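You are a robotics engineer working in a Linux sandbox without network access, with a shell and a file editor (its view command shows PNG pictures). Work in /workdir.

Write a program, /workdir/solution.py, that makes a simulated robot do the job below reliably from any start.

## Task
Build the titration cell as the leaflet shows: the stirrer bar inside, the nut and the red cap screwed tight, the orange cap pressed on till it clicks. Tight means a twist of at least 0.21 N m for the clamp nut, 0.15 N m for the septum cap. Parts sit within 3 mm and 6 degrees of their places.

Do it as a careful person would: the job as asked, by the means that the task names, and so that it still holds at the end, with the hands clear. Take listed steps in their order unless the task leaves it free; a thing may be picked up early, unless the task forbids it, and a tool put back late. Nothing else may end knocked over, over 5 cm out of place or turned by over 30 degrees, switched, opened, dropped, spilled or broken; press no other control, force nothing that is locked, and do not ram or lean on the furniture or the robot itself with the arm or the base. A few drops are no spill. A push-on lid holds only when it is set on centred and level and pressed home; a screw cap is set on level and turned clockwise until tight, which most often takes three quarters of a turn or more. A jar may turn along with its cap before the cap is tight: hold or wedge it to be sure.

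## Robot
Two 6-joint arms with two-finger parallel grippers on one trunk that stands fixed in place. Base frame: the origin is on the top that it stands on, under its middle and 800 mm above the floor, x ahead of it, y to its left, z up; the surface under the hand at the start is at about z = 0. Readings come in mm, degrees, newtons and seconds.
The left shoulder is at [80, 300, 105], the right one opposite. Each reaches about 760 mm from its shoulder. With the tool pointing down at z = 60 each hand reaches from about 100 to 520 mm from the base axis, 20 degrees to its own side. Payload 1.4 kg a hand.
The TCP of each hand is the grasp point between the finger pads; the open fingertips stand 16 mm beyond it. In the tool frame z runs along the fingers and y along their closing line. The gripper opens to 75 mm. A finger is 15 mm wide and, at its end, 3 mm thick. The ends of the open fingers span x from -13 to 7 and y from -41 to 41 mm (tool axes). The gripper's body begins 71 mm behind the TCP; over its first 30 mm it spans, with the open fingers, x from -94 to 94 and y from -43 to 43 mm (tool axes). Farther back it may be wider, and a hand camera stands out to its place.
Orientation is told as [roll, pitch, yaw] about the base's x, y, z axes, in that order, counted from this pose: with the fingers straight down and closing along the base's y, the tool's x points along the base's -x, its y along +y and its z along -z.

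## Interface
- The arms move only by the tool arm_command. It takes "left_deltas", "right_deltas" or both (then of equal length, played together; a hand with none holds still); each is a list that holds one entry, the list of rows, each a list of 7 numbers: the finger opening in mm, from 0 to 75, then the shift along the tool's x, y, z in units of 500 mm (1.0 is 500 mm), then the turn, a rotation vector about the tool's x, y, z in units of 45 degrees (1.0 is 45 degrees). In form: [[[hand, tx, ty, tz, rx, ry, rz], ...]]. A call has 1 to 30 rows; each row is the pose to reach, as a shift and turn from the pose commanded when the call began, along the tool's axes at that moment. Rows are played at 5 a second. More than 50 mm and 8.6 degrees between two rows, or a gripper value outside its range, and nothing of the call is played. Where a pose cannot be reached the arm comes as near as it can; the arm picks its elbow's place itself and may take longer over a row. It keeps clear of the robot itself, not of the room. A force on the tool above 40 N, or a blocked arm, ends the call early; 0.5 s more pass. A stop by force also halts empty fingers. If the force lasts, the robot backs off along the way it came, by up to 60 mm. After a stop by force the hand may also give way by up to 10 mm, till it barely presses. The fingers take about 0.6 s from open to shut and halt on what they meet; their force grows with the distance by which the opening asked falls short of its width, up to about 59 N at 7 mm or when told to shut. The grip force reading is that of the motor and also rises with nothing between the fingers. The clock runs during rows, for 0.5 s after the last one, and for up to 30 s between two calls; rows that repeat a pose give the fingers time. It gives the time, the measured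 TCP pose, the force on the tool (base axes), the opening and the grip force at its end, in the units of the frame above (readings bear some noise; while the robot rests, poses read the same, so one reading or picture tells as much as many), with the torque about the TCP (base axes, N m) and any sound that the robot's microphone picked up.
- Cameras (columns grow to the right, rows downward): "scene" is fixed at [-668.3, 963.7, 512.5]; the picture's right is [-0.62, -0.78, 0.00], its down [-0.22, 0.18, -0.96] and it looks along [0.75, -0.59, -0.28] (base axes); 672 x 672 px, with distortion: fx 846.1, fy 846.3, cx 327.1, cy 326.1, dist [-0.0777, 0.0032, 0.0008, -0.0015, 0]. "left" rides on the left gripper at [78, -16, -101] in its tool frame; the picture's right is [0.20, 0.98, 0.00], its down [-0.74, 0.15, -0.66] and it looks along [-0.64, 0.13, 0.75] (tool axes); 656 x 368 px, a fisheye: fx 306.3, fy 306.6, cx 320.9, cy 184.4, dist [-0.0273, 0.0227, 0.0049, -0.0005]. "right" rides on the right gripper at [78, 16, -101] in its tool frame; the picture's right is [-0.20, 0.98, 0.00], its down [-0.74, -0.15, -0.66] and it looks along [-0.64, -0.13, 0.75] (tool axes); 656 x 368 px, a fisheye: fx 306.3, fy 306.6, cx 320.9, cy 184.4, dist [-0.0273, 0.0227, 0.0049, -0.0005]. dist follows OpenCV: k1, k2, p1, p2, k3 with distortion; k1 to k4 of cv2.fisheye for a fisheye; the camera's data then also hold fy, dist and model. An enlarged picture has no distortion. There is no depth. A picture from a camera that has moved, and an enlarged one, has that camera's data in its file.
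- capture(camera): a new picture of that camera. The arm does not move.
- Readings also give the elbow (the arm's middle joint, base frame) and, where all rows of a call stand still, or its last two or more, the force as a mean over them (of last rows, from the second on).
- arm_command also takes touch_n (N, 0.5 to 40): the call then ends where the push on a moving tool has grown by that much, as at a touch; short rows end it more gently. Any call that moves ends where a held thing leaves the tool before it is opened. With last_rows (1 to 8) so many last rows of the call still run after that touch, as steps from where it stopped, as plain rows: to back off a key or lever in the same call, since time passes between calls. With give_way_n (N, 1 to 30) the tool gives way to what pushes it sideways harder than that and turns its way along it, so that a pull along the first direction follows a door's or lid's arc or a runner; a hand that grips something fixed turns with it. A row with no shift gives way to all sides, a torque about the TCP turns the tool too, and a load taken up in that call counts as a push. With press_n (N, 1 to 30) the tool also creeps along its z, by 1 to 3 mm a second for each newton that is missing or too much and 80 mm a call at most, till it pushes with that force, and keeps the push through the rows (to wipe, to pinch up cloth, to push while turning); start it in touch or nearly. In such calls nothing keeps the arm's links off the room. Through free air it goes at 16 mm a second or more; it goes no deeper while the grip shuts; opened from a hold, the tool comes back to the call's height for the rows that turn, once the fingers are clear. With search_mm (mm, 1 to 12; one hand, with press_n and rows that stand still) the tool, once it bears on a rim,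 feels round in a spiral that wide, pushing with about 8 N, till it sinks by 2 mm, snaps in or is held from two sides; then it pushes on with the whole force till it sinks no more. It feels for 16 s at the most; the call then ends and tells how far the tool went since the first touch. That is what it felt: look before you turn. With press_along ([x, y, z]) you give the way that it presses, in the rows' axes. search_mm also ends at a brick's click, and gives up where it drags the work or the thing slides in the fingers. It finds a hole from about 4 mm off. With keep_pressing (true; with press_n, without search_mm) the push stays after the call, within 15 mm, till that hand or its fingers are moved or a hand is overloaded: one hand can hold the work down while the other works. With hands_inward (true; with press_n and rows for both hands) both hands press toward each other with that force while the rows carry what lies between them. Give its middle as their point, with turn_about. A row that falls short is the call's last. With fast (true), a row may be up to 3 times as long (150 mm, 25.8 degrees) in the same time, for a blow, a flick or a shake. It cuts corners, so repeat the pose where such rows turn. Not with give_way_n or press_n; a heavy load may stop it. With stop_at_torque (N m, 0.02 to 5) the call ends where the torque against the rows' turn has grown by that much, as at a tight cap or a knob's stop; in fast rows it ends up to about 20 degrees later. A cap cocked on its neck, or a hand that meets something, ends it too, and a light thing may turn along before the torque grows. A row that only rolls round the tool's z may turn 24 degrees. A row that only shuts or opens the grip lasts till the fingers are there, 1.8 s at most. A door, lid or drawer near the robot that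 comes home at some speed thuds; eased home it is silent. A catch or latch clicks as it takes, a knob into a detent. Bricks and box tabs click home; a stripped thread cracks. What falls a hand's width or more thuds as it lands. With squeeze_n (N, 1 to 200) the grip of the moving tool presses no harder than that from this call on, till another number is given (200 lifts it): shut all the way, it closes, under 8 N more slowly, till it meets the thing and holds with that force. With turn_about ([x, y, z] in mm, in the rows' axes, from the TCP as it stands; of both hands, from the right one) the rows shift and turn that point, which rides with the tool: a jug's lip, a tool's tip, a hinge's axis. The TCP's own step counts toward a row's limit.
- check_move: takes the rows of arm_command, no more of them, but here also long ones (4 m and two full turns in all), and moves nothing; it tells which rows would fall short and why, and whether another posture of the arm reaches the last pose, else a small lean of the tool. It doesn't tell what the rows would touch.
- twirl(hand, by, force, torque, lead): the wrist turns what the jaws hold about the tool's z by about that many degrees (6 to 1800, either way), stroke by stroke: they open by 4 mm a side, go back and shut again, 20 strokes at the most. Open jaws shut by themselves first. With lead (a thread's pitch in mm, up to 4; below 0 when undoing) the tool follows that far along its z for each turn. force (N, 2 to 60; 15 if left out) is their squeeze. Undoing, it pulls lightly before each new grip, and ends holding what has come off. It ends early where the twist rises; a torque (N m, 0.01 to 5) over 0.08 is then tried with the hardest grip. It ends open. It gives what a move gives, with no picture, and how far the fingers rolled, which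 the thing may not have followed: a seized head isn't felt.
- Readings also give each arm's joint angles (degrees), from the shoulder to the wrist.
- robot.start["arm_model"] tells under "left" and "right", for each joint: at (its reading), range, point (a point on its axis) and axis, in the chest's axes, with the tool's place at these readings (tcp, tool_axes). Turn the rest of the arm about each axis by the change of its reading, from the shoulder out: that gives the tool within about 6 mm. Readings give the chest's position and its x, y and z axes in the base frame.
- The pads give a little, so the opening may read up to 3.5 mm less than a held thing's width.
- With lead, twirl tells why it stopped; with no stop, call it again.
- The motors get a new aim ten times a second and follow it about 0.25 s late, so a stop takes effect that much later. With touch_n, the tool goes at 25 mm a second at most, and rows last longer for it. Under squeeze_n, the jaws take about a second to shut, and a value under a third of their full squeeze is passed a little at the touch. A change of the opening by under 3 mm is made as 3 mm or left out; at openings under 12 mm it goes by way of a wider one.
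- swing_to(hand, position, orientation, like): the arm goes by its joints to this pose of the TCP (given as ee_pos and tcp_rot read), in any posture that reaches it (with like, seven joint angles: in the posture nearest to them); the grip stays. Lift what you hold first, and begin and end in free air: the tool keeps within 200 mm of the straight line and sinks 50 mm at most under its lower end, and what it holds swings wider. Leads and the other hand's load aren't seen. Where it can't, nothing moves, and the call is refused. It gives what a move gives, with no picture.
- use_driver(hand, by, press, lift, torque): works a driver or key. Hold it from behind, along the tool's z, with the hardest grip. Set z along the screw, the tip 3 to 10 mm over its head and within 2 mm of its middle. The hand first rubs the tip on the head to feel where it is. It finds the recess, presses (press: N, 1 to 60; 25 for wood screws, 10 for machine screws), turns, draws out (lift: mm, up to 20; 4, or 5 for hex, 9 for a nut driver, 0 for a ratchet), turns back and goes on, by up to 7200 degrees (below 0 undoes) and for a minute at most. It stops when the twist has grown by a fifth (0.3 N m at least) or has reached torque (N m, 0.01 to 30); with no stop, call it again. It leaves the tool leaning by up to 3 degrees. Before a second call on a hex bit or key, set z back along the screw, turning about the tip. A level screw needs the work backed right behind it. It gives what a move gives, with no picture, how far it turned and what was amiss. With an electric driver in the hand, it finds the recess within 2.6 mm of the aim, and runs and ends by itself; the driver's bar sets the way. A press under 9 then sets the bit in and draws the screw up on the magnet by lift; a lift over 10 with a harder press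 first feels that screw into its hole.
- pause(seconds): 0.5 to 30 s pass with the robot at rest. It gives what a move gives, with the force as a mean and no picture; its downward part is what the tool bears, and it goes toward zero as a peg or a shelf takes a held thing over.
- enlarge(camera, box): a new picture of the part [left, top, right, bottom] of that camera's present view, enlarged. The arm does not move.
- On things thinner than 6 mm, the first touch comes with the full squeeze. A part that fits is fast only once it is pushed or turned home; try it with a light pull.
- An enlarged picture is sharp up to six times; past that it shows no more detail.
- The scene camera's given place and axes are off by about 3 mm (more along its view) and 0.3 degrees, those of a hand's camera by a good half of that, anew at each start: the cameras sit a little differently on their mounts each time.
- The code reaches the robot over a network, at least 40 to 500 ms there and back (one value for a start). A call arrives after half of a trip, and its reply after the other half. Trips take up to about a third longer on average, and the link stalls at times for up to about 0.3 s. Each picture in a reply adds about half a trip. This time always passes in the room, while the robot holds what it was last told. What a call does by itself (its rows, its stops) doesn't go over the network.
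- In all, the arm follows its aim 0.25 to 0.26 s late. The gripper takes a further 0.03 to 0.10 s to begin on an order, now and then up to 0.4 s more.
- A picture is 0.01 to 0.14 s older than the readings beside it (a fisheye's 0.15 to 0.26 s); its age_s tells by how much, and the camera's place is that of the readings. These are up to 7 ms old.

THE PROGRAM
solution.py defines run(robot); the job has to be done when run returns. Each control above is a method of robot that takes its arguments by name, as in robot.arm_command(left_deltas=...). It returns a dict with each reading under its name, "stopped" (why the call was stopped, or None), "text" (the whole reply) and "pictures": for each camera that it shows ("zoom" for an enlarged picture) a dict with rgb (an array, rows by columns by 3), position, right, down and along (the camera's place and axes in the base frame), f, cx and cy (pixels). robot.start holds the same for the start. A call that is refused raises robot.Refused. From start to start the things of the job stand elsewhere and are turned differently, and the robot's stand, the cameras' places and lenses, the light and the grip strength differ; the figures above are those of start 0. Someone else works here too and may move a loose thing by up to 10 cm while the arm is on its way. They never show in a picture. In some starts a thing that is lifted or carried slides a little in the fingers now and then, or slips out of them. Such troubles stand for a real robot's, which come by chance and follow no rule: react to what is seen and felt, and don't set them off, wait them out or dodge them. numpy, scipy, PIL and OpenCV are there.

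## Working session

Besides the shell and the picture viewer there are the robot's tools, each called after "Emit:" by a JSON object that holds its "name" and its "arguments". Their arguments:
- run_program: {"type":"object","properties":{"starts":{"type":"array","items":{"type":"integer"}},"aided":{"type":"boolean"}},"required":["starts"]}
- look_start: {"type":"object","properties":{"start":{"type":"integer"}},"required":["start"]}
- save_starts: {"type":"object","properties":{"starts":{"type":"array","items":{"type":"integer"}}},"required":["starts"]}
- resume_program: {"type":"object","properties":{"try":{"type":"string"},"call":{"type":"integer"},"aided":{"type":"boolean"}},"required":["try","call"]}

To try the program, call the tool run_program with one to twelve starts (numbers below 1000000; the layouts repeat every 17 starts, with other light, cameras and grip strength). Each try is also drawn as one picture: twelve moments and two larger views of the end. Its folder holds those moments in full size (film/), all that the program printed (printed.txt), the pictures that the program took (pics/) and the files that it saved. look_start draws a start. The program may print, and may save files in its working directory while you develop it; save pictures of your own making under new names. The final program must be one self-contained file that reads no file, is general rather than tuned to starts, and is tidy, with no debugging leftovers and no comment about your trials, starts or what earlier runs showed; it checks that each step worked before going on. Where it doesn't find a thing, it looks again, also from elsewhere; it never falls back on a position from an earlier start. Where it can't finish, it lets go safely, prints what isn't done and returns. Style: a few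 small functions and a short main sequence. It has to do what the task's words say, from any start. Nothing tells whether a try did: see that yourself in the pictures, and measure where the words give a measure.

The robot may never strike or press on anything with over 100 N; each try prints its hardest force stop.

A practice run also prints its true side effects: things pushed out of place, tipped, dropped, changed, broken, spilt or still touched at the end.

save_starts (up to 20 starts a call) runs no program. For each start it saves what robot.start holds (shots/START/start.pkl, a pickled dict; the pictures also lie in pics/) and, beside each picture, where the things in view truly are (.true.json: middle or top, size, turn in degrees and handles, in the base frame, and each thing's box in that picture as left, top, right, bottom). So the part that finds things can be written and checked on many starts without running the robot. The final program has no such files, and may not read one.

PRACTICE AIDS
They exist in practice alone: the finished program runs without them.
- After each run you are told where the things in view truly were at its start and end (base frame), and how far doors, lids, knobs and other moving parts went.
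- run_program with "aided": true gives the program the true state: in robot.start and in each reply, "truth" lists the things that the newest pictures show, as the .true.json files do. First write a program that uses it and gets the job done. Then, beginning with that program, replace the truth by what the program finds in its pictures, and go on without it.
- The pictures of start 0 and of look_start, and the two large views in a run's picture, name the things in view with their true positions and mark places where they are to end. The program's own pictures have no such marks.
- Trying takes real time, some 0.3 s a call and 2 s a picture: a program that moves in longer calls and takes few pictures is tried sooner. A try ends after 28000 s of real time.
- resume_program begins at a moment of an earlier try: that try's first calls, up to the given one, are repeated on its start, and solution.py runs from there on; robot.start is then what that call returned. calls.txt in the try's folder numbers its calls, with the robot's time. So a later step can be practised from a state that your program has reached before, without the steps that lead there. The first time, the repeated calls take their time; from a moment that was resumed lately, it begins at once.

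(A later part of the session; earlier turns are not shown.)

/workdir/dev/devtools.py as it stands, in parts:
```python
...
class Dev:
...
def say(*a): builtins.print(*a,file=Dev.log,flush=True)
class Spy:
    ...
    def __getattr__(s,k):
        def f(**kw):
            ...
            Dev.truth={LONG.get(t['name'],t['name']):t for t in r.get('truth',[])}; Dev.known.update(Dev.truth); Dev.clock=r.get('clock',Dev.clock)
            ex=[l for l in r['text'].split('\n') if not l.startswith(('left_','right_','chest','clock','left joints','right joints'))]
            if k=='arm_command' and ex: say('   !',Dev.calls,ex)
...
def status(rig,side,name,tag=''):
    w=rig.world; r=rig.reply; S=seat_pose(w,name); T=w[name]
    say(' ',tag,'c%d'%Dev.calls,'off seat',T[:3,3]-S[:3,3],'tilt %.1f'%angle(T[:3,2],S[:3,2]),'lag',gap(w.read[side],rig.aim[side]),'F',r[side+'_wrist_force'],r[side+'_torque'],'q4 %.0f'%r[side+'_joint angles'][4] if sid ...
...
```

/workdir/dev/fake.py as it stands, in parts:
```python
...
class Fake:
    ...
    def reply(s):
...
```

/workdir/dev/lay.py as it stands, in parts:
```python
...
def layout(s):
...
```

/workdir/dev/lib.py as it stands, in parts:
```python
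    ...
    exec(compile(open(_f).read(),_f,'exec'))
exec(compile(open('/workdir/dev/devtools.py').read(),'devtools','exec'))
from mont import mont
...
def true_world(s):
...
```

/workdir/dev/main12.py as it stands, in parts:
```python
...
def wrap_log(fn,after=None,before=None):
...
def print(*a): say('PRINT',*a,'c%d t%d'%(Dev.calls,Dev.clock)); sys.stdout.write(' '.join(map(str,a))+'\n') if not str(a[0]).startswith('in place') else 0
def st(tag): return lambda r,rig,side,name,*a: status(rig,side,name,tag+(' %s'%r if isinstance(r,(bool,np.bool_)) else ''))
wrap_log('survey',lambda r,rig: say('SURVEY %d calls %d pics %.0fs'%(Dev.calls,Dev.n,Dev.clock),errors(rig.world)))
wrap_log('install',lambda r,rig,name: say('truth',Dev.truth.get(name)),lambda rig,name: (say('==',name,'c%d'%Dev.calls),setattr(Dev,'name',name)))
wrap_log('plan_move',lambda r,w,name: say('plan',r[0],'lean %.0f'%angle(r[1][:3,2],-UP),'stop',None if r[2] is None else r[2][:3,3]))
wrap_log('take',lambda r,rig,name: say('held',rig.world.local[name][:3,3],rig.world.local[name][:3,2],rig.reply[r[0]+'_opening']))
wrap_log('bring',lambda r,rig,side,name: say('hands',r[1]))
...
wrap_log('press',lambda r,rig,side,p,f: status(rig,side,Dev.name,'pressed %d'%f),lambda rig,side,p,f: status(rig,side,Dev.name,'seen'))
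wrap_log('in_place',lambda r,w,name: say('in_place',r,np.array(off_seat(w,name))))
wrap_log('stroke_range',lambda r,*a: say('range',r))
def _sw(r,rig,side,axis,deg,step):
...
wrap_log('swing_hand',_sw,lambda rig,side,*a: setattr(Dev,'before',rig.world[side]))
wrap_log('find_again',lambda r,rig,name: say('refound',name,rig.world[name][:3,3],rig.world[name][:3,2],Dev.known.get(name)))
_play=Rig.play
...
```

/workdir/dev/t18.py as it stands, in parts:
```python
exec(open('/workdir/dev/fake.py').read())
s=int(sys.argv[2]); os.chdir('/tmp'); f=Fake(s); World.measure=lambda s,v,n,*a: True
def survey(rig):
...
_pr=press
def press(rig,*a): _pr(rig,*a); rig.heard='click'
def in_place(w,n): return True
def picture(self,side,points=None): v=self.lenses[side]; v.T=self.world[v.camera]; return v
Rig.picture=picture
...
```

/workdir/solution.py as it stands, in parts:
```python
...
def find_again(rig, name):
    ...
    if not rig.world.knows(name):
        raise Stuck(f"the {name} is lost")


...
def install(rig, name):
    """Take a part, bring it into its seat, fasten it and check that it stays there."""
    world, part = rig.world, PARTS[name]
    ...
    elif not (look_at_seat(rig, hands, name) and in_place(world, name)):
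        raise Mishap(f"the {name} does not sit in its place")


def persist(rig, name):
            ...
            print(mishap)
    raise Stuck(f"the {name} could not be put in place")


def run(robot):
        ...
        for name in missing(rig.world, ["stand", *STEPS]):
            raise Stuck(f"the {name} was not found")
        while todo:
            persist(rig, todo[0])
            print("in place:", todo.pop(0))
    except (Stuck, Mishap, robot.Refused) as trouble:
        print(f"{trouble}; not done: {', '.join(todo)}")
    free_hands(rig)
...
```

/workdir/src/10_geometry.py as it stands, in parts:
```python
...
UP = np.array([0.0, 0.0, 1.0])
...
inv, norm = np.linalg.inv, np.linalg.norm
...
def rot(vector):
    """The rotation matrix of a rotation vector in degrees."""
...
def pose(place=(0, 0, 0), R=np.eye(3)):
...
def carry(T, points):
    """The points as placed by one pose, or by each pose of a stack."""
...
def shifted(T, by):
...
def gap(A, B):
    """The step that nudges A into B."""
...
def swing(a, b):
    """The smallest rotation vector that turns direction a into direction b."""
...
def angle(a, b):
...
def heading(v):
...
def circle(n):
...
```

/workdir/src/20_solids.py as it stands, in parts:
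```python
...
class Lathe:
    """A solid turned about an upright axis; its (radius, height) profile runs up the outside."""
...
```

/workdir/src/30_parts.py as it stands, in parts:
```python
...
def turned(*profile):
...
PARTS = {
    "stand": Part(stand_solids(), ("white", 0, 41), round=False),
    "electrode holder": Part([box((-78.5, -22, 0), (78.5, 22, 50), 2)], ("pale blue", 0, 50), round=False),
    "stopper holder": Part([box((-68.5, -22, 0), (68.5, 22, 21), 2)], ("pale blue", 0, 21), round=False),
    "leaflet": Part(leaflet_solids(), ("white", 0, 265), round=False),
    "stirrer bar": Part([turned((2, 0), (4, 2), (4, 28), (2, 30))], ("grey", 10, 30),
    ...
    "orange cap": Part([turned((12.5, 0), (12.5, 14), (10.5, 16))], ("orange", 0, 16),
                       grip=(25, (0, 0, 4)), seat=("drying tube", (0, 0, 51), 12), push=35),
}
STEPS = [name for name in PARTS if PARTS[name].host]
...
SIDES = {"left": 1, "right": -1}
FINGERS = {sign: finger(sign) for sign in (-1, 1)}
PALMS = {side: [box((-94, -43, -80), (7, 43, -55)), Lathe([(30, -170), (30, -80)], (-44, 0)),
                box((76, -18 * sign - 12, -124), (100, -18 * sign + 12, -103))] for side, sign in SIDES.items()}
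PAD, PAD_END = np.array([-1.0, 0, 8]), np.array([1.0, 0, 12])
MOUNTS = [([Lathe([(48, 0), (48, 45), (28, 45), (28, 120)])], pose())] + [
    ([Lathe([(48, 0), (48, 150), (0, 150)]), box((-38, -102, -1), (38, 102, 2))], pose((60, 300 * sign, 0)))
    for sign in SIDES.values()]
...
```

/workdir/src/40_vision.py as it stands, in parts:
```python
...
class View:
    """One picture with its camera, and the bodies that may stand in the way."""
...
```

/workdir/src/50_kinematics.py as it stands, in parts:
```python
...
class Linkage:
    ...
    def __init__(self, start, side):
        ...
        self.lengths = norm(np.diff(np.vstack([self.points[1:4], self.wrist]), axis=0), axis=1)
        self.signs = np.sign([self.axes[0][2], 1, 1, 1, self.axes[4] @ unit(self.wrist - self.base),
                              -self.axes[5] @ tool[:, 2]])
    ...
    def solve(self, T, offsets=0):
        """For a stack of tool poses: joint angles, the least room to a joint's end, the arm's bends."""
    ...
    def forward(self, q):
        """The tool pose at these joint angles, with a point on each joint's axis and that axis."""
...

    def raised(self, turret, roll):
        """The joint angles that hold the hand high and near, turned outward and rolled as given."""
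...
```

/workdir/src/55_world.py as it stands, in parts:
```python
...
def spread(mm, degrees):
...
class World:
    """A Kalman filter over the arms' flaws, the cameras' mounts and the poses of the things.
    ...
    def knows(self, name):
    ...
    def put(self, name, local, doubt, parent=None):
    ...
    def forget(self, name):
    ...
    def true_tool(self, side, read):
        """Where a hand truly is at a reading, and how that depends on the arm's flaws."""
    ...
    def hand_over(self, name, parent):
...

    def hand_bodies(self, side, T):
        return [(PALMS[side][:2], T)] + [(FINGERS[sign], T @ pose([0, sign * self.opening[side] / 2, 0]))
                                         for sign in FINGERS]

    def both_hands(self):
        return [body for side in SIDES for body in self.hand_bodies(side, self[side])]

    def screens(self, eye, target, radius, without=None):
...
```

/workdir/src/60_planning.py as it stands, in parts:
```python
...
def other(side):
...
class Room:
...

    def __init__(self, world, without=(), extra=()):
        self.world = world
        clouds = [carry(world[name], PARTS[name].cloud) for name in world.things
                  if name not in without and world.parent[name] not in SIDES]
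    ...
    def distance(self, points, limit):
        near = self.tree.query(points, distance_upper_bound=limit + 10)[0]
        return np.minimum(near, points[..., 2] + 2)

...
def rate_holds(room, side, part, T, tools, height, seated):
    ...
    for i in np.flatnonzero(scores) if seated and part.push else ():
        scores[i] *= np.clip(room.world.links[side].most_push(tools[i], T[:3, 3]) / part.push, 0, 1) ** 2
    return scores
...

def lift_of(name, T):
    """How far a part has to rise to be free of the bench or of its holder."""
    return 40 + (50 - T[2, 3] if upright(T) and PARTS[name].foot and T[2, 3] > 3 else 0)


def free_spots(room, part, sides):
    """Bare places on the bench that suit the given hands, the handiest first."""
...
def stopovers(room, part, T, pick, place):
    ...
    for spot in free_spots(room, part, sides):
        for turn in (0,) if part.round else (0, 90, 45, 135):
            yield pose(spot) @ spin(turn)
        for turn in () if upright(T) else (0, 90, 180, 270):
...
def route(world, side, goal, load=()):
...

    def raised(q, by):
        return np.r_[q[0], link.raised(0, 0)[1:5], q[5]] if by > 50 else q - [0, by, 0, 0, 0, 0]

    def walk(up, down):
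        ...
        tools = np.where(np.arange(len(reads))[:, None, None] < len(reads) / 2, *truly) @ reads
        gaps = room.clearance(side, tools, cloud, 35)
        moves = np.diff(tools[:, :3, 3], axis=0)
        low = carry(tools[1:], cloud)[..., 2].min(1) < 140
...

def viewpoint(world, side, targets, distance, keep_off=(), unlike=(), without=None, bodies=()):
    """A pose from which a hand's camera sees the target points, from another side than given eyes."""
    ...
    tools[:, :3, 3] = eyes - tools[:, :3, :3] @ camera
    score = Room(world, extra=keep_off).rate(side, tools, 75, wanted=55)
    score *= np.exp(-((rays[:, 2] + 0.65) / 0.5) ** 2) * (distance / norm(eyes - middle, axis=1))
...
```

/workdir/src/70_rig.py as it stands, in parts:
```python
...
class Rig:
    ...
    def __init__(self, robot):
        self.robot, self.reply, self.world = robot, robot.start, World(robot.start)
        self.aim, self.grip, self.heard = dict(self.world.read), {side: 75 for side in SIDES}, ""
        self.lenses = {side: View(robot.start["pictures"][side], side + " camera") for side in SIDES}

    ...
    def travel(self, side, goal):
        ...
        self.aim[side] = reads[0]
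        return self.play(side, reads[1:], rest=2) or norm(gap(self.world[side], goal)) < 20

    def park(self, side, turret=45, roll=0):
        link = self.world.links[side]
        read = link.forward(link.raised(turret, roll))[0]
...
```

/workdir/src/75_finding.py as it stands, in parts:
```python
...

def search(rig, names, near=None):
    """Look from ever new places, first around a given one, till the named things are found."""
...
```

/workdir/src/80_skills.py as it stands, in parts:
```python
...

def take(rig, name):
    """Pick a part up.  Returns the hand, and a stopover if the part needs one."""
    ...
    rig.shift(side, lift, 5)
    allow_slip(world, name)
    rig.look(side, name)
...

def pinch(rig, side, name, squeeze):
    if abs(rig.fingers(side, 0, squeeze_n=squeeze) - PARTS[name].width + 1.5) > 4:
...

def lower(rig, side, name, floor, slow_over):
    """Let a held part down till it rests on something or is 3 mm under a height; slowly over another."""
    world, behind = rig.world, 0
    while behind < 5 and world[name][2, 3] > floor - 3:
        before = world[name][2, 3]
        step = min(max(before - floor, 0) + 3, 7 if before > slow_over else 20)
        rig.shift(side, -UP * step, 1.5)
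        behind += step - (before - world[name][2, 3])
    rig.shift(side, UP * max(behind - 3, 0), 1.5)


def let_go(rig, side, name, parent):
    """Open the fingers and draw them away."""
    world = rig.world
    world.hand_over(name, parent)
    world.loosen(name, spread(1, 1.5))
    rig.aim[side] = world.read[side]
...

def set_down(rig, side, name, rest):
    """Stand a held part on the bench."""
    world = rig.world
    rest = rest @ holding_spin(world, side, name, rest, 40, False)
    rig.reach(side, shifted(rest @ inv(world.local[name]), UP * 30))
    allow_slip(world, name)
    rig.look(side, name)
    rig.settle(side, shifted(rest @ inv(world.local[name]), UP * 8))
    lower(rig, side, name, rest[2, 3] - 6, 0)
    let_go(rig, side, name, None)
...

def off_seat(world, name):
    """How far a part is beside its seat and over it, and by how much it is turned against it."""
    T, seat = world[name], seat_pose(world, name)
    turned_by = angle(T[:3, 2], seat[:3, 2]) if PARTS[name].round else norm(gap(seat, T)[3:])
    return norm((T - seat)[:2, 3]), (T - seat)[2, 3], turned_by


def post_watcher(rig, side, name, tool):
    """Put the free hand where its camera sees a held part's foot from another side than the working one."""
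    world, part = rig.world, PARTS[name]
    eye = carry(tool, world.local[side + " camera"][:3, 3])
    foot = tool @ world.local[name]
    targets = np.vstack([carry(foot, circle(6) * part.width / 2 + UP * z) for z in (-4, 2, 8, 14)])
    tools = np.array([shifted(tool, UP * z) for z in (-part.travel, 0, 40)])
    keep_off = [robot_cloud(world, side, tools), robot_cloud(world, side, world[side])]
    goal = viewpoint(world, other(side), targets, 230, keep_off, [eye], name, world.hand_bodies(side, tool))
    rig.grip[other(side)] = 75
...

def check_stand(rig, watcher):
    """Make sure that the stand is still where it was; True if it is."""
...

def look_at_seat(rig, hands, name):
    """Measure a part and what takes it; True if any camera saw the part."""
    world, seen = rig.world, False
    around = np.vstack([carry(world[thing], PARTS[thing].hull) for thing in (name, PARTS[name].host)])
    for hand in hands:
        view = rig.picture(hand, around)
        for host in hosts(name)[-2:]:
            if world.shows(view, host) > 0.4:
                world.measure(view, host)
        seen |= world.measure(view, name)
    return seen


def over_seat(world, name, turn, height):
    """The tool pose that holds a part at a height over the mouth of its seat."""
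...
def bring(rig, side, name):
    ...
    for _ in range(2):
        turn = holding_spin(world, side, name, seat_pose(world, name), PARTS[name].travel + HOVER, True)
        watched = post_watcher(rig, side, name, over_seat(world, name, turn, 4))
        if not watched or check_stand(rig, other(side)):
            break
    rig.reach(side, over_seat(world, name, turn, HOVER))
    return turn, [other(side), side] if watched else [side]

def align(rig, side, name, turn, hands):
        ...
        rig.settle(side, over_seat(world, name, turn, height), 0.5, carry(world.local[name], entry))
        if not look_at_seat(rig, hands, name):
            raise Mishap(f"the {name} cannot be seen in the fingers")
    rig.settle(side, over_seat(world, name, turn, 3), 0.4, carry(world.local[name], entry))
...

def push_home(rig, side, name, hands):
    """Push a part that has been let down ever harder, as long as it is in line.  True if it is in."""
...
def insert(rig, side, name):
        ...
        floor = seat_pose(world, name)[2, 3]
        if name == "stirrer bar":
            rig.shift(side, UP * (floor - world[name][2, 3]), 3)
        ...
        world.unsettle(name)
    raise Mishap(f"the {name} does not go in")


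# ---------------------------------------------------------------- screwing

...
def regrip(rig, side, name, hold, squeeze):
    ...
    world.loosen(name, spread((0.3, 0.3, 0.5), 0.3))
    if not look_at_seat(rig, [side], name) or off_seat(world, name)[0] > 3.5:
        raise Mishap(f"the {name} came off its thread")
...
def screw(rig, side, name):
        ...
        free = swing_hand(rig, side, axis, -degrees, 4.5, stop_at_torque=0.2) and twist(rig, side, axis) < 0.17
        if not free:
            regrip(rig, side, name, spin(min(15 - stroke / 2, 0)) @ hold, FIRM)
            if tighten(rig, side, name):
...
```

View /workdir/pics/a.png

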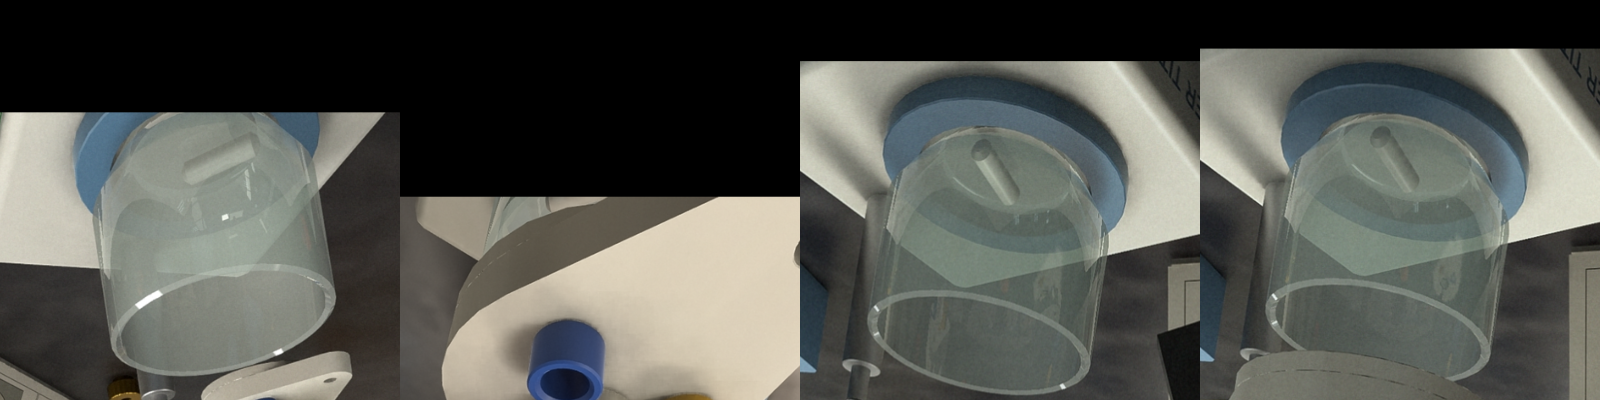

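```bash
cd /workdir; cp -r src /tmp/src_018; python3 - <<'E'
import re
def sub(f,a,b,n=1):
    s=open('src/'+f).read(); assert s.count(a)>=1,(f,a); open('src/'+f,'w').write(s.replace(a,b) if n==0 else s.replace(a,b,n))
# parts
sub('30_parts.py','''seat=("drying tube", (0, 0, 51), 12), push=35)''','''seat=("drying tube", (0, 0, 55), 8), push=35)''')
sub('30_parts.py','''MOUNTS = [([Lathe([(48, 0), (48, 45), (28, 45), (28, 120)])], pose())] + [
''','''MOUNTS = [([Lathe([(48, 0), (48, 45), (28, 45), (28, 120)])], pose()),
          ([Lathe([(20, 0), (20, 600)])], pose(UP * 100, rot([0, -19, 0])))] + [
''')
# kinematics
sub('50_kinematics.py','''        self.signs = np.sign(''','''        self.tubes = [turned((32, 0), (32, length)) for length in self.lengths]
        self.signs = np.sign(''')
sub('50_kinematics.py','''    def raised(self''','''    def bodies(self, T):
        """The arm's links, as (solids, pose), with the tool at a pose."""
        bends = self.solve(T)[2][0]
        return [([tube], pose(a, rot(swing(UP, b - a)))) for tube, a, b in zip(self.tubes, bends, bends[1:])]

    def raised(self''')
# world
sub('55_world.py','''    def hand_bodies(self, side, T):
        return [(PALMS[side][:2], T)] + [(FINGERS[sign], T @ pose([0, sign * self.opening[side] / 2, 0]))
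                                         for sign in FINGERS]

    def both_hands(self):
        return [body for side in SIDES for body in self.hand_bodies(side, self[side])]
''','''    def arm_bodies(self, side, T):
        fingers = [(FINGERS[sign], T @ pose([0, sign * self.opening[side] / 2, 0])) for sign in FINGERS]
        return [(PALMS[side][:2], T)] + fingers + self.links[side].bodies(T)

    def both_arms(self):
        return [body for side in SIDES for body in self.arm_bodies(side, self[side])]
''')
for f in ('55_world.py','75_finding.py'): sub(f,'both_hands','both_arms',0)
sub('80_skills.py','hand_bodies','arm_bodies',0)
# planning
sub('60_planning.py','''    def __init__(self, world, without=(), extra=()):
        self.world = world
''','''    def __init__(self, world, without=(), extra=(), floor=0):
        self.world, self.floor = world, floor
''')
sub('60_planning.py','points[..., 2] + 2)','points[..., 2] + 2 - self.floor)')
sub('60_planning.py','/ part.push, 0, 1) ** 2','/ part.push, 0, 1) ** 4')
sub('60_planning.py','''def lift_of(name, T):
    """How far a part has to rise to be free of the bench or of its holder."""
    return 40 + (50 - T[2, 3] if upright(T) and PARTS[name].foot and T[2, 3] > 3 else 0)
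''','''def lift_of(name, T):
    """How far a part has to rise to be free of the bench, of its holder or of its seat."""
    if T[2, 3] > 55:
        return max(PARTS[name].travel + HOVER, 30)
    return 40 + (50 - T[2, 3] if upright(T) and PARTS[name].foot and T[2, 3] > 3 else 0)
''')
sub('60_planning.py','''        for turn in (0,) if part.round else (0, 90, 45, 135):
''','''        for turn in () if part.foot else (0,) if part.round else (0, 90, 45, 135):
''')
sub('60_planning.py','''    def raised(q, by):
        return''','''    def raised(q, by):
        q = np.clip(q, link.range[:, 0] + 6, link.range[:, 1] - 6)
        return''')
sub('60_planning.py','''        gaps = room.clearance(side, tools, cloud, 35)
''','''        off_axis = norm((carry(reads, link.crank[None])[:, 0] - link.base)[:, :2], axis=1)
        gaps = np.minimum(room.clearance(side, tools, cloud, 35), off_axis - 55)
''')
sub('60_planning.py','''def viewpoint(world, side, targets, distance, keep_off=(), unlike=(), without=None, bodies=()):''','''def viewpoint(world, side, targets, distance, keep_off=(), unlike=(), without=None, bodies=(), floor=0):''')
sub('60_planning.py','Room(world, extra=keep_off).rate','Room(world, extra=keep_off, floor=floor).rate')
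# rig
sub('70_rig.py','''        return self.play(side, reads[1:], rest=2) or norm(gap(self.world[side], goal)) < 20

    def park(self, side, turret=45, roll=0):
''','''        if self.play(side, reads[1:], rest=2):
            return True
        got_to = np.argmin([norm(gap(self.world.read[side], read)) for read in reads])
        self.play(side, reads[max(got_to - 3, 0):got_to][::-1], rest=1)
        return False

    def park(self, side, turret=45, roll=95):
        """Hold a hand high; by default out of the way, with its camera turned to the middle of the bench."""
''')
sub('70_rig.py','''        self.aim, self.grip, self.heard = dict(self.world.read), {side: 75 for side in SIDES}, ""
''','''        self.aim, self.grip = dict(self.world.read), {side: 75 for side in SIDES}
        self.heard, self.taken_from = "", None
''')
E
cat > /tmp/patch.py <<'E'
s=open('/workdir/src/75_finding.py').read()
i=s.index('def search(rig')
s=s[:i]+'''def visit(rig, points, eyes, name=None):
    """Take a hand to where it sees some points, from high up and unlike earlier eyes.  Returns its side."""
    world = rig.world
    for side in sorted(SIDES, key=lambda side: -SIDES[side] * points[:, 1].mean()):
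        rig.park(other(side))
        keep_off = [robot_cloud(world, other(side), world[other(side)])]
        goal = viewpoint(world, side, points, 300, keep_off, eyes[-2:], name, floor=105)
        rig.grip[side] = 10
        if goal is not None and rig.travel(side, goal):
            eyes.append(world[side + " camera"][:3, 3])
            return side
    return None


def search(rig, names, near=None):
    """Look from ever new places, first around a given one, till the named things are found."""
    world, places = rig.world, bench(20, 10)
    need = np.float32(norm(places[..., :2] - (60, 0), axis=2) < 620) * (places[..., 0] < 590)
    if near is not None:
        need *= 1 + 100 * np.exp(-(norm(places[..., :2] - near[:2], axis=2) / 110) ** 2)
    need *= Room(world).tree.query(places)[0] > 5
    eyes = []
    for _ in range(30):
        if not missing(world, names):
            break
        target = places.reshape(-1, 3)[cv2.GaussianBlur(need, (0, 0), 2.5).argmax()]
        side = visit(rig, target + circle(6) * 30, eyes)
        if side:
            view = scan(rig, side, names)
            near_enough = norm(places - view.eye, axis=2) < 480
            need *= 1 - 0.85 * from_above(view, uncovered(world, view), places) * near_enough
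        need *= 1 - 0.6 * np.float32(norm(places - target, axis=2) < 60)


def inspect(rig, name):
    """Look at where a thing should be, if need be from a second side.  True if it is there."""
    world, part, eyes = rig.world, PARTS[name], []
    for _ in range(2):
        side = visit(rig, carry(world[name], part.cloud[::len(part.cloud) // 20]), eyes, name)
        if side and rig.look(side, name, 0.5):
            return True
    return False


def find_again(rig, name):
    """Search for a thing that is not where it was: a large one from the posts, a small one from nearby."""
    world, near = rig.world, rig.world[name][:3, 3]
    world.forget(name)
    for side in () if PARTS[name].round else tour(rig):
        scan(rig, side, [name])
        if world.knows(name):
            break
    search(rig, [name], near)
'''
open('/workdir/src/75_finding.py','w').write(s)
E
python3 /tmp/patch.py; python3 - <<'E'
exec(open('/workdir/dev/lib.py').read())
w=true_world(0)
for side in SIDES:
    L=w.links[side]; T=L.forward(L.raised(45,95))[0]; C=T@w.local[side+' camera']; print(T[:3,3],C[:3,3],C[:3,2],heading(C[:3,2]))
E
```

```text
[283.66 461.67 263.43] [316.88 387.41 362.83] [-0.3   0.59 -0.75] 117.40042154551921
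[ 283.59 -461.47  263.49] [ 316.82 -387.21  362.88] [-0.3  -0.59 -0.75] -117.20698239683446
```

```bash
cd /workdir; cat > dev/t34.py <<'E'
exec(open('/workdir/dev/lib.py').read())
for tur,roll in ((45,0),(45,-110),(30,-110),(35,-100)):
  out=''
  for s in range(17):
    w=true_world(s); st=pickle.load(open(f'shots/{s}/start.pkl','rb'))
    for side in SIDES: L=w.links[side]; w.read[side]=L.forward(L.raised(tur,roll))[0]
    out+=' %.1f/%.1f'%tuple(w.shows(View(st['pictures'][side],side+' camera'),'stand') for side in SIDES)
  C=w['left camera']; lo=robot_cloud(w,'left',w['left'])
  print(tur,roll,w['left'][:3,3],C[:3,3],heading(C[:3,2]).round(),lo.min(0).round(),lo.max(0).round(),'\n',out)
print([ (true_world(s)['leaflet'][:2,3].round().tolist()) for s in range(17) if true_world(s).knows('leaflet')])
E
python3 dev/t34.py
```

```text
45 0 [223.03 463.01 239.98] [151.73 368.95 290.65] 53.0 [-28. 212. 222.] [295. 535. 510.] 
  0.0/0.0 0.0/0.0 0.0/0.0 0.0/0.0 0.0/0.0 0.0/0.0 0.0/0.0 0.0/0.0 0.0/0.0 0.0/0.0 0.0/0.0 0.0/0.0 0.0/0.0 0.0/0.0 0.0/0.0 0.0/0.0 0.0/0.0
45 -110 [230.3  528.81 268.62] [147.22 556.79 362.5 ] -21.0 [-28. 212. 222.] [293. 577. 510.] 
  0.2/0.2 0.9/0.9 0.0/0.1 0.0/0.0 0.4/0.3 0.4/0.2 0.1/0.0 0.0/0.2 0.1/0.0 0.1/0.0 0.1/0.0 0.5/0.8 0.4/0.5 0.2/0.0 0.0/0.0 0.1/0.3 0.4/0.5
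30 -110 [283.7  476.97 268.62] [210.69 525.49 362.5 ] -36.0 [-39. 227. 222.] [324. 546. 510.] 
  0.0/0.0 0.6/0.6 0.1/0.0 0.0/0.3 0.0/0.0 0.0/0.0 0.0/0.0 0.0/0.0 0.0/0.0 0.0/0.1 0.0/0.0 0.4/0.4 0.0/0.0 0.0/0.0 0.2/0.0 0.1/0.2 0.0/0.0
35 -100 [260.98 493.69 265.03] [173.68 529.39 352.22] -25.0 [-35. 222. 222.] [319. 550. 510.] 
  0.2/0.3 1.0/1.0 0.0/0.6 0.1/0.1 0.3/0.3 0.5/0.1 0.3/0.0 0.0/0.4 0.1/0.0 0.5/0.0 0.1/0.0 1.0/0.8 0.4/0.6 0.5/0.0 0.0/0.0 0.6/0.6 0.4/0.6
[[565.0, 360.0], [583.0, 218.0], [563.0, 464.0], [516.0, 239.0], [578.0, 368.0], [532.0, 97.0], [581.0, 155.0], [572.0, 343.0], [570.0, 264.0], [582.0, 167.0], [533.0, 329.0], [508.0, 224.0], [579.0, 350.0], [569.0, 121.0], [542.0, 485.0], [516.0, 176.0], [583.0, 323.0]]
```

```bash
cd /workdir; sed -i 's/for tur,roll in .*:/for tur,roll in ((45,-75),(30,-65),(20,-60),(30,-80)):/; $d' dev/t34.py; python3 dev/t34.py
```

```text
45 -75 [213.13 513.27 255.8 ] [106.32 506.71 326.84] 2.0 [-28. 212. 222.] [293. 544. 510.] 
  0.7/0.8 0.0/0.0 1.0/0.6 0.8/0.7 0.6/0.8 0.4/0.9 0.7/1.0 1.0/0.7 0.9/1.0 0.3/1.0 0.9/1.0 0.0/0.2 0.5/0.5 0.4/1.0 0.7/0.9 0.0/0.8 0.5/0.5
30 -65 [258.93 460.97 252.3 ] [148.79 470.84 317.64] -7.0 [-39. 227. 222.] [332. 490. 510.] 
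  0.9/1.0 0.0/0.1 1.0/0.8 0.9/0.8 0.8/0.9 0.6/0.9 0.9/1.0 1.0/0.9 1.0/1.0 0.6/1.0 1.0/1.0 0.0/0.4 0.6/0.7 0.7/1.0 0.7/0.9 0.0/0.9 0.7/0.7
20 -60 [281.66 421.31 250.65] [171.99 444.44 313.39] -13.0 [-44. 238. 222.] [350. 465. 510.] 
  1.0/1.0 0.2/0.3 1.0/1.0 0.9/0.8 1.0/1.0 0.9/1.0 1.0/1.0 1.0/1.0 1.0/1.0 0.9/1.0 1.0/1.0 0.1/0.5 0.9/0.9 0.9/1.0 0.7/0.8 0.2/1.0 0.9/1.0
30 -80 [265.51 468.76 257.62] [164.01 495.29 331.72] -17.0 [-39. 227. 222.] [333. 516. 510.] 
  0.7/0.8 0.6/0.8 0.6/0.9 0.7/0.1 0.9/0.9 0.9/0.7 0.8/0.5 0.6/0.8 0.5/0.4 1.0/0.6 0.6/0.4 0.6/0.9 0.9/1.0 0.9/0.7 0.1/0.3 0.8/1.0 0.9/0.9
```

```bash
cd /workdir; sed -i 's/turret=45, roll=95/turret=40, roll=-70/' src/70_rig.py; cat > /tmp/patch.py <<'E'
s=open('/workdir/src/80_skills.py').read()
def cut(a,b,new):
    global s
    i=s.index(a); j=s.index(b,i); s=s[:i]+new+s[j:]
cut('def take(','def pinch(','''def check_stand(rig):
    """Make sure that the stand, the largest obstacle, has not moved, if any camera faces it."""
    facing = [side for side in SIDES if rig.world.shows(rig.lenses[side], "stand") > 0.6]
    if facing and not any(rig.look(side, "stand", 0.4) for side in facing):
        raise Mishap("the stand is not where it was")


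def grab(rig, side, name, held):
    """Come down on a part, looking at it on the way, and shut the fingers at a pose in its frame."""
    world = rig.world
    lift = UP * lift_of(name, world[name])
    rig.park(other(side))
    rig.grip[side] = PARTS[name].width + AIR
    rig.reach(side, shifted(world[name] @ held, lift))
    check_stand(rig)
    for height in (lift, UP * 14, UP * 0):
        rig.settle(side, shifted(world[name] @ held, height), 1.0)
        if not rig.look(side, name):
            raise Mishap(f"the {name} is not where it was")
    rig.settle(side, world[name] @ held, 0.7)
    rig.taken_from = world.read[side], inv(world[side]) @ world[name]
    pinch(rig, side, name, FIRM)
    centre_in_hand(world, side, name)


def take(rig, name):
    """Pick a part up, by way of stopovers on the bench if it needs them.  Returns the hand."""
    world = rig.world
    for _ in range(4):
        side, held, stopover = plan_move(world, name)
        grab(rig, side, name, held)
        rig.shift(side, UP * lift_of(name, world[name]), 5)
        allow_slip(world, name)
        rig.look(side, name)
        if stopover is None:
            return side
        set_down(rig, side, name, stopover @ holding_spin(world, side, name, stopover, 40, False))
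    raise Mishap(f"no hold on the {name} suits its seat")


''')
cut('def lower(','def let_go(','''def lower(rig, side, name, floor, slow_over):
    """Let a held part down till it rests on something or is 3 mm under a height; slowly over another."""
    world = rig.world

    def behind():
        return (world.read[side] - rig.aim[side])[2, 3]

    for _ in range(20):
        height = world[name][2, 3]
        if behind() > 5 or height < floor - 3:
            break
        rig.shift(side, -UP * min(max(height - floor, 0) + 3, 7 if height > slow_over else 20), 1.5)
    rig.shift(side, UP * max(behind() - 3, 0), 1.5)


''')
cut('def set_down(','    allow_slip','''def set_down(rig, side, name, rest):
    """Leave a held part at a pose on the bench or in its holder."""
    world = rig.world
    rig.reach(side, shifted(rest @ inv(world.local[name]), UP * lift_of(name, rest)))
''')
s=s.replace('''    rig.settle(side, shifted(rest @ inv(world.local[name]), UP * 8))
    lower(rig, side, name, rest[2, 3] - 6, 0)''','''    rig.settle(side, shifted(rest @ inv(world.local[name]), UP * (lift_of(name, rest) - 22)))
    lower(rig, side, name, rest[2, 3] - 6, 0)''')
cut('def off_seat(','def post_watcher(','''def off_seat(world, name):
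    """How far a part is beside its seat and over it, and by how much it is turned against it."""
    part, T, seat = PARTS[name], world[name], seat_pose(world, name)
    offset = carry(T - seat, UP * part.travel)
    return norm(offset[:2]), offset[2], angle(T[:3, 2], seat[:3, 2]) if part.round else norm(gap(seat, T)[3:])


def in_seat(world, name, play):
    """Whether a part has entered its seat and is less than `play` over its end."""
    beside, over, turned_by = off_seat(world, name)
    return beside < 3.5 and -3 < over < play and turned_by < 6


''')
cut('def check_stand(rig, watcher)','def look_at_seat(','')
cut('    for _ in range(2):\n        turn =','    return turn, [','''    turn = holding_spin(world, side, name, seat_pose(world, name), PARTS[name].travel + HOVER, True)
    watched = post_watcher(rig, side, name, over_seat(world, name, turn, 4))
    check_stand(rig)
    rig.reach(side, over_seat(world, name, turn, HOVER))
''')
cut('def look_at_seat(','def over_seat(','''def look_at_seat(rig, hands, name):
    """Measure a part and what takes it; True if the cameras saw both."""
    world, part_seen, host_seen = rig.world, False, False
    around = np.vstack([carry(world[thing], PARTS[thing].hull) for thing in (name, PARTS[name].host)])
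    for hand in hands:
        view = rig.picture(hand, around)
        for host in hosts(name)[-2:]:
            host_seen |= world.shows(view, host) > 0.4 and world.measure(view, host)
        part_seen |= world.measure(view, name)
    return part_seen and host_seen


''')
s=s.replace('''raise Mishap(f"the {name} cannot be seen in the fingers")''','''raise Mishap(f"the {name} cannot be seen over its seat")''')
cut('def push_home(','# ---------------------------------------------------------------- screwing','''def clicked(rig):
    return "snap" in rig.heard or "click" in rig.heard


def push_home(rig, side, name, hands):
    """Let a part down and push it ever harder, as long as it is in line.  True if it is in."""
    world, part = rig.world, PARTS[name]
    floor = seat_pose(world, name)[2, 3]
    for force in range(0, part.push + 1, 5):
        if force > 10 and len(hands) > 1:
            rig.park(hands.pop(0))
        if force:
            press(rig, side, world[name][:3, 3], force)
        if not in_seat(world, name, part.rest + 2):
            lower(rig, side, name, floor, floor + part.travel - 5)
        allow_slip(world, name)
        look_at_seat(rig, hands, name)
        beside, over, _ = off_seat(world, name)
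        if name == "orange cap":
            if clicked(rig):
                return True
        elif in_seat(world, name, part.rest + 1) and (part.twist or force >= 10):
            return True
        if beside > 2.2 and over > max(part.travel - 3, part.rest + 2):
            return False
    return in_seat(world, name, 0.5 if name == "orange cap" else part.rest + 2)


def insert(rig, side, name, turn, hands):
    """Get a part that is held over its seat into it, in a few attempts."""
    world, part = rig.world, PARTS[name]
    for _ in range(4):
        align(rig, side, name, turn, hands)
        if push_home(rig, side, name, hands):
            return
        rig.shift(side, UP * (part.travel + HOVER - off_seat(world, name)[1]), 3)
        world.unsettle(name)
    raise Mishap(f"the {name} does not go in")


def drop_in(rig, side, name, turn, hands):
    """Let the stirrer bar go just over the vessel's floor, and feel that it has left the fingers."""
    world = rig.world
    align(rig, side, name, turn, hands)
    rig.shift(side, -UP * off_seat(world, name)[1], 3)
    if abs(off_seat(world, name)[1]) > 10:
        raise Mishap(f"the {name} does not go in")
    let_go(rig, side, name, "stand")
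    if rig.fingers(side, 0) > 3:
        world.hand_over(name, side)
        raise Mishap(f"the {name} is still in the fingers")
    world.forget(name)


''')
s=s.replace('''        if not free:
''','''        if not free or in_seat(world, name, 0.2):
''')
open('/workdir/src/80_skills.py','w').write(s)
E
python3 /tmp/patch.py; cat > src/90_main.py <<'E'


# ---------------------------------------------------------------- the job

def free_hands(rig):
    """Let go of what is in its seat, put back what is not, and take both hands away."""
    world = rig.world
    for side in SIDES:
        for name in rig.load(side):
            if in_seat(world, name, PARTS[name].rest + 2.5):
                let_go(rig, side, name, PARTS[name].host)
        if not rig.load(side):
            rig.aim[side] = world.read[side]
            rig.fingers(side, min(world.opening[side] + SLACK, 75), squeeze_n=FIRM)
        if world[side][2, 3] < 240:
            rig.shift(side, UP * 30 - world[side][:3, 2] * 10, 5)
        rig.park(side)
    for side in SIDES:
        for name in rig.load(side):
            read, held = rig.taken_from
            set_down(rig, side, name, world.true_tool(side, read)[0] @ held)
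            rig.park(side)


def take_stock(rig, name):
    """After a mishap, see where the fixtures and the part now are; the part may have slid into its seat."""
    world, part = rig.world, PARTS[name]
    for fixture in filter(world.knows, ["stand", *HOLDERS]):
        if not inspect(rig, fixture):
            find_again(rig, fixture, world[fixture][:3, 3])
    if not world.knows("stand"):
        raise Stuck("the stand is lost")
    last = world[name][:3, 3] if world.knows(name) else None
    if last is not None and name != "stirrer bar" and off_seat(world, name)[0] < 15:
        world.put(name, pose(part.seat + UP * part.rest / 2), spread((1, 1, 2 + part.rest / 2), 2), part.host)
        if inspect(rig, name):
            return
    find_again(rig, name, last)
    if not world.knows(name):
        raise Stuck(f"the {name} is lost")


def install(rig, name):
    """Take a part, bring it into its seat, fasten it and check that it stays there."""
    world, part = rig.world, PARTS[name]
    if in_seat(world, name, part.rest + 2.5):
        side, held, _ = plan_move(world, name)
        hands = [side]
        grab(rig, side, name, held)
        if not push_home(rig, side, name, hands):
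            raise Mishap(f"the {name} does not go in")
    else:
        side = take(rig, name)
        turn, hands = bring(rig, side, name)
        if name == "stirrer bar":
            return drop_in(rig, side, name, turn, hands)
        insert(rig, side, name, turn, hands)
    if part.twist:
        screw(rig, side, name)
        hands = [side]
    let_go(rig, side, name, part.host)
    if not (look_at_seat(rig, hands, name) and in_seat(world, name, 2.5)):
        raise Mishap(f"the {name} does not sit in its place")


def persist(rig, name):
    """Install a part; after a mishap, clear the hands, take stock and go on from there."""
    rig.heard = ""
    for attempt in range(6):
        try:
            if attempt:
                free_hands(rig)
                take_stock(rig, name)
            return install(rig, name)
        except Mishap as mishap:
            print(mishap)
    raise Stuck(f"the {name} could not be put in place")


def run(robot):
    rig, todo = Rig(robot), list(STEPS)
    try:
        for side in SIDES:
            rig.shift(side, UP * 15)
            rig.park(side)
        survey(rig)
        for name in missing(rig.world, ["stand", *STEPS]):
            raise Stuck(f"the {name} was not found")
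        while todo:
            persist(rig, todo[0])
            print("in place:", todo.pop(0))
    except (Stuck, Mishap, robot.Refused) as trouble:
        print(f"{trouble}; not done: {', '.join(todo)}")
    try:
        free_hands(rig)
    except (Mishap, robot.Refused) as trouble:
        print(f"{trouble}; the hands may not be clear")
E
python3 - <<'E'
s=open('/workdir/src/75_finding.py').read()
s=s.replace('''def find_again(rig, name):
    """Search for a thing that is not where it was: a large one from the posts, a small one from nearby."""
    world, near = rig.world, rig.world[name][:3, 3]
''','''def find_again(rig, name, near):
    """Search for a thing that is not where it was: a large one from the posts, a small one from nearby."""
    world = rig.world
''')
open('/workdir/src/75_finding.py','w').write(s)
E
```

```text
(no output)
```

```bash
cd /workdir; python3 - <<'E'
import sys; sys.path.insert(0,'dev')
from lay import layout
for s in range(17):
    L=layout(s); print(s,[(k[:9],L[k]['centre'],L[k]['foot_top_z'][0]) for k in L if k.startswith(('yellow','stopper h'))])
E
python3 - <<'E'
s=open('/workdir/src/80_skills.py').read()
i=s.index('def look_at_seat('); j=s.index('def over_seat(')
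s=s[:i]+'''def look_at_seat(rig, hands, name):
    """Measure a part and the things that take it.  Returns which of them were seen."""
    world, seen = rig.world, set()
    around = np.vstack([carry(world[thing], PARTS[thing].hull) for thing in (name, PARTS[name].host)])
    for hand in hands:
        view = rig.picture(hand, around)
        for thing in [*hosts(name)[-2:], name]:
            if (thing == name or world.shows(view, thing) > 0.4) and world.measure(view, thing):
                seen.add(thing)
    return seen


'''+s[j:]
s=s.replace('''        if not look_at_seat(rig, hands, name):
            raise Mishap(f"the {name} cannot be seen over''','''        if not look_at_seat(rig, hands, name) > {name}:
            raise Mishap(f"the {name} cannot be seen over''')
s=s.replace('''if not look_at_seat(rig, [side], name) or''','''if name not in look_at_seat(rig, [side], name) or''')
open('/workdir/src/80_skills.py','w').write(s)
s=open('/workdir/src/90_main.py').read()
s=s.replace('''    if not (look_at_seat(rig, hands, name) and in_seat(world, name, 2.5)):''','''    if name not in look_at_seat(rig, hands, name) or not in_seat(world, name, 2.5):''')
open('/workdir/src/90_main.py','w').write(s)
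E
for r in runs/018_start131 runs/018_start125; do awk '/== stirrer/{on=1} on&&/^  p[0-9]/{n=$3; if($4!~/^[0-9]/) n=$3" "$4; v=($4~/^[0-9]/)?$4:$5; k=step" | "n; c[k]++; if(v<0.35)l[k]++; if(v<m[k]||!(k in m))m[k]=v} /^==/{step=$2" "$3} END{for(k in c) if(m[k]<0.5) print k,c[k],"low",l[k]+0,"min",m[k]}' $r/log.txt | sed 's/ c[0-9]* / /' | sort; echo; done
```

```text
0 []
1 []
2 []
3 []
4 []
5 []
6 []
7 []
8 []
9 []
10 []
11 []
12 []
13 []
14 []
15 []
16 []
blue electrode | blue electrode 20 low 0 min 
blue electrode | lid 11 low 0 min 
blue electrode | stand 4 low 0 min 
clamp nut | clamp nut 32 low 0 min 
clamp nut | lid 28 low 0 min 
drying tube | drying tube 24 low 0 min 
drying tube | green electrode 7 low 0 min 
drying tube | lid 7 low 0 min 
green electrode | green electrode 20 low 0 min 
green electrode | lid 10 low 0 min 
lid | lid 18 low 0 min 
lid | stand 8 low 0 min 
orange cap | drying tube 66 low 3 min 
orange cap | orange cap 58 low 0 min 
red cap | lid 16 low 0 min 
red cap | red cap 20 low 0 min 
septum | lid 14 low 0 min 
septum | septum 19 low 0 min 
stirrer bar | stand 7 low 0 min 
stirrer bar | stirrer bar 10 low 0 min 
yellow stopper | lid 14 low 0 min 
yellow stopper | yellow stopper 18 low 0 min 

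blue electrode | blue electrode 19 low 0 min 
blue electrode | lid 10 low 0 min 
clamp nut | clamp nut 32 low 0 min 
clamp nut | lid 28 low 0 min 
drying tube | drying tube 40 low 0 min 
drying tube | green electrode 11 low 0 min 
drying tube | lid 6 low 0 min 
green electrode | green electrode 35 low 0 min 
green electrode | lid 10 low 0 min 
lid | lid 18 low 0 min 
lid | stand 8 low 0 min 
orange cap | drying tube 80 low 0 min 
orange cap | orange cap 54 low 0 min 
red cap | lid 19 low 0 min 
red cap | red cap 23 low 0 min 
septum | lid 14 low 0 min 
septum | septum 18 low 0 min 
stirrer bar | stand 7 low 0 min 
stirrer bar | stirrer bar 10 low 0 min 
yellow stopper | lid 14 low 0 min 
yellow stopper | yellow stopper 18 low 0 min 
```

```bash
cd /workdir; cat dev/lay.py; python3 - <<'E'
import sys; sys.path.insert(0,'dev')
from lay import layout
for s in range(17):
    L=layout(s); print(s,[(t['name'][:9],t['centre'],t['foot_top_z'][0]) for t in L.values() if t['name'].startswith(('yellow','stopper h'))])
E
```

```text
import json,glob,sys
short={'titration stand':'stand','cell lid':'lid','stirrer bar':'bar','septum':'sept','yellow stopper':'stop','blue indicator electrode':'blue','green generator electrode':'green','drying tube':'tube','clamp nut':'nut','septum cap':'red','drying tube cap':'org','electrode holder':'EH','stopper holder':'SH','leaflet':'leaf'}
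def layout(s):
    out={}
    for f in glob.glob(f'/workdir/shots/{s%17}/pics/*.true.json'):
        d=json.load(open(f))
        d=d if isinstance(d,list) else d.get('things',d)
        for t in d: out[short[t['name']]]=t
    return out
if __name__=='__main__':
    for s in range(17):
        L=layout(s); print(s,' '.join('%s(%d,%d%s)'%(k,*L[k]['centre'][:2],',%d'%L[k]['yaw'] if k in('stand','lid','EH','SH','leaf') else '') for k in short.values() if k in L))
0 [('yellow st', [517.0, -110.0, 16.0], 0.0), ('stopper h', [260.0, -190.0, 11.0], 0.0)]
1 [('yellow st', [545.0, -362.0, 16.0], 0.0), ('stopper h', [260.0, -290.0, 11.0], 0.0)]
2 [('yellow st', [453.0, -150.0, 16.0], 0.0), ('stopper h', [260.0, -90.0, 11.0], 0.0)]
3 [('yellow st', [262.0, -258.0, 16.0], 0.0), ('stopper h', [210.0, -340.0, 11.0], 0.0)]
4 [('yellow st', [188.0, -255.0, 9.0], -4.0), ('stopper h', [250.0, -188.0, 11.0], 0.0)]
5 [('yellow st', [129.0, -137.0, 16.0], 0.0), ('stopper h', [210.0, -340.0, 11.0], 0.0)]
6 [('yellow st', [290.0, -260.0, 16.0], 0.0), ('stopper h', [260.0, -390.0, 11.0], 0.0)]
7 [('yellow st', [134.0, -157.0, 16.0], 0.0), ('stopper h', [260.0, -190.0, 11.0], 0.0)]
8 [('yellow st', [185.0, -189.0, 16.0], 0.0), ('stopper h', [260.0, -290.0, 11.0], 0.0)]
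9 [('yellow st', [377.0, -460.0, 16.0], 0.0), ('stopper h', [260.0, -390.0, 11.0], 0.0)]
10 [('yellow st', [193.0, -70.0, 16.0], 0.0), ('stopper h', [210.0, -240.0, 11.0], 0.0)]
11 [('yellow st', [352.0, -90.0, 16.0], 0.0), ('stopper h', [210.0, -340.0, 11.0], 0.0)]
12 [('yellow st', [511.0, -164.0, 16.0], 0.0), ('stopper h', [260.0, -190.0, 11.0], 0.0)]
13 [('yellow st', [517.0, -480.0, 16.0], 0.0), ('stopper h', [260.0, -390.0, 11.0], 0.0)]
14 [('yellow st', [378.0, -190.0, 16.0], 0.0), ('stopper h', [260.0, -90.0, 11.0], 0.0)]
15 [('yellow st', [200.0, -496.0, 16.0], 0.0), ('stopper h', [260.0, -390.0, 11.0], 0.0)]
16 [('yellow st', [414.0, -362.0, 16.0], 0.0), ('stopper h', [260.0, -190.0, 11.0], 0.0)]
```

```bash
cd /workdir; python3 - <<'E'
s=open('dev/main12.py').read()
s=s.replace("""wrap_log('take',lambda r,rig,name: say('held',rig.world.local[name][:3,3],rig.world.local[name][:3,2],rig.reply[r[0]+'_opening']))""","""wrap_log('take',lambda r,rig,name: say('held',rig.world.local[name][:3,3],rig.world.local[name][:3,2],rig.reply[r+'_opening']))""")
s=s.replace("""wrap_log('in_place',lambda r,w,name: say('in_place',r,np.array(off_seat(w,name))))
""","""wrap_log('let_go',lambda r,rig,side,name,p: say('let go',name,p,'c%d'%Dev.calls))
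wrap_log('inspect',lambda r,rig,name: say('inspect',name,r,'c%d'%Dev.calls))
""")
s=s.replace("""wrap_log('install',lambda r,rig,name: say('truth',Dev.truth.get(name))""","""wrap_log('install',lambda r,rig,name: say('truth',Dev.truth.get(name),np.array(off_seat(rig.world,name)) if rig.world.knows(name) else '')""")
s=s.replace("""lambda r,rig,name: say('refound',name,rig.world[name][:3,3],rig.world[name][:3,2],Dev.known.get(name))""","""lambda r,rig,name,near: say('refound',name,*([rig.world[name][:3,3],rig.world[name][:3,2]] if rig.world.knows(name) else ['NOT']),Dev.known.get(name),'c%d'%Dev.calls)""")
s=s.replace("wrap_log('survey'","wrap_log('survey'")
open('dev/main12.py','w').write(s)
s=open('dev/devtools.py').read()
s=s.replace("""    w=rig.world; r=rig.reply; S=seat_pose""","""    if not rig.world.knows(name) or not rig.world.knows(PARTS[name].host): return
    w=rig.world; r=rig.reply; S=seat_pose""")
s=s.replace("""'clock','left joints','right joints'""","""'clock','left joints','right joints','stops so far'""")
open('dev/devtools.py','w').write(s)
s=open('dev/t18.py').read()
s=s.replace("def in_place(w,n): return True\n","""_lg=let_go
def let_go(rig,side,name,parent):
    f.width=0
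    _lg(rig,side,name,parent)
    if parent and name!='stirrer bar': rig.world.local[name]=pose(PARTS[name].seat)
""").replace("os.chdir('/tmp')","os.makedirs(f'/tmp/dry{s}',exist_ok=True); os.chdir(f'/tmp/dry{s}')")
s=s.replace("World.measure=lambda s,v,n,*a: True","World.measure=lambda s,v,n,*a: True; World.shows=lambda s,v,n: 1")
s=s.replace("def press(rig,*a): _pr(rig,*a); rig.heard='click'","def press(rig,*a): _pr(rig,*a); rig.heard='snap'")
open('dev/t18.py','w').write(s)
E
time (seq 0 16 | xargs -P2 -I{} sh -c 'python3 dev/t18.py /workdir/dev/main12.py {} > /tmp/dry{}.out 2>&1'); for s in $(seq 0 16); do echo "$s $(grep -E '^plan' /tmp/dry$s/log.txt | awk '{printf "%s%s%s ", substr($2,1,1),$4,($6=="None"?"":"*")}') | $(grep -c 'in place' /tmp/dry$s/log.txt) $(tail -2 /tmp/dry$s.out | cut -c1-150)"; done
```

```text
0 r0 r52 l34 r28 l22 r22 r34 l34 r34 l34  | 10 
1 r0 l34 l16 r22 l22 r28 r34 r40 r28 l34  | 10 
2 l0 l22 l46 l16 l22 r46 l40 l40 l40 l34  | 10 
3 r0 r22 l34  | 3 no way to bring the septum to its place; not done: septum, red cap, yellow stopper, blue electrode, green electrode, drying tube, orange cap
4 r0 l22 l16 r22 l22 r80* r60 r34 r60 r28 l34  | 10 
5 r0 l34 l46 r16 r22 l28 r34 r34 r28 l34  | 10 
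6 r0 l22 r16 r22 l28 r22 r34 r16* l40 r28 r34  | 10 
7 r16* l0 l22 l34 r28 l22 l22 l46 l46 r40 l34  | 10 
8 r0 r34 l46 r28 l28 l25 r34 l40 r34 r34  | 10 
9 r0 l40 r40 r16 l40 r22 r34 r34 r28 r34  | 10 
10 r0 r22 l22 r25 l34 r22 r34 r40 r34 r34  | 10 
11 r0 l16* r22 r22 r22 r22 l28 r34 r40 r34 l34  | 10 
12 r40 l28 l22 r40 l22 r28 r34 r34 r34 l34  | 10 
13 r0 r22 l40 r16 r22 r22 r34 r40 r28 r34  | 10 
14 l16* l0 l28 l22 l28 l28 r0* l22 l34 l60 l34 l34  | 10 
15 r0 r22 r34 r28 l40 r28 r34 r40 r40 r46  | 10 
16 r0 l22 l46 l22 l22 r34 r34 r34 r34 l34  | 10 
real	7m47.908s
user	15m6.248s
sys	0m4.545s
```

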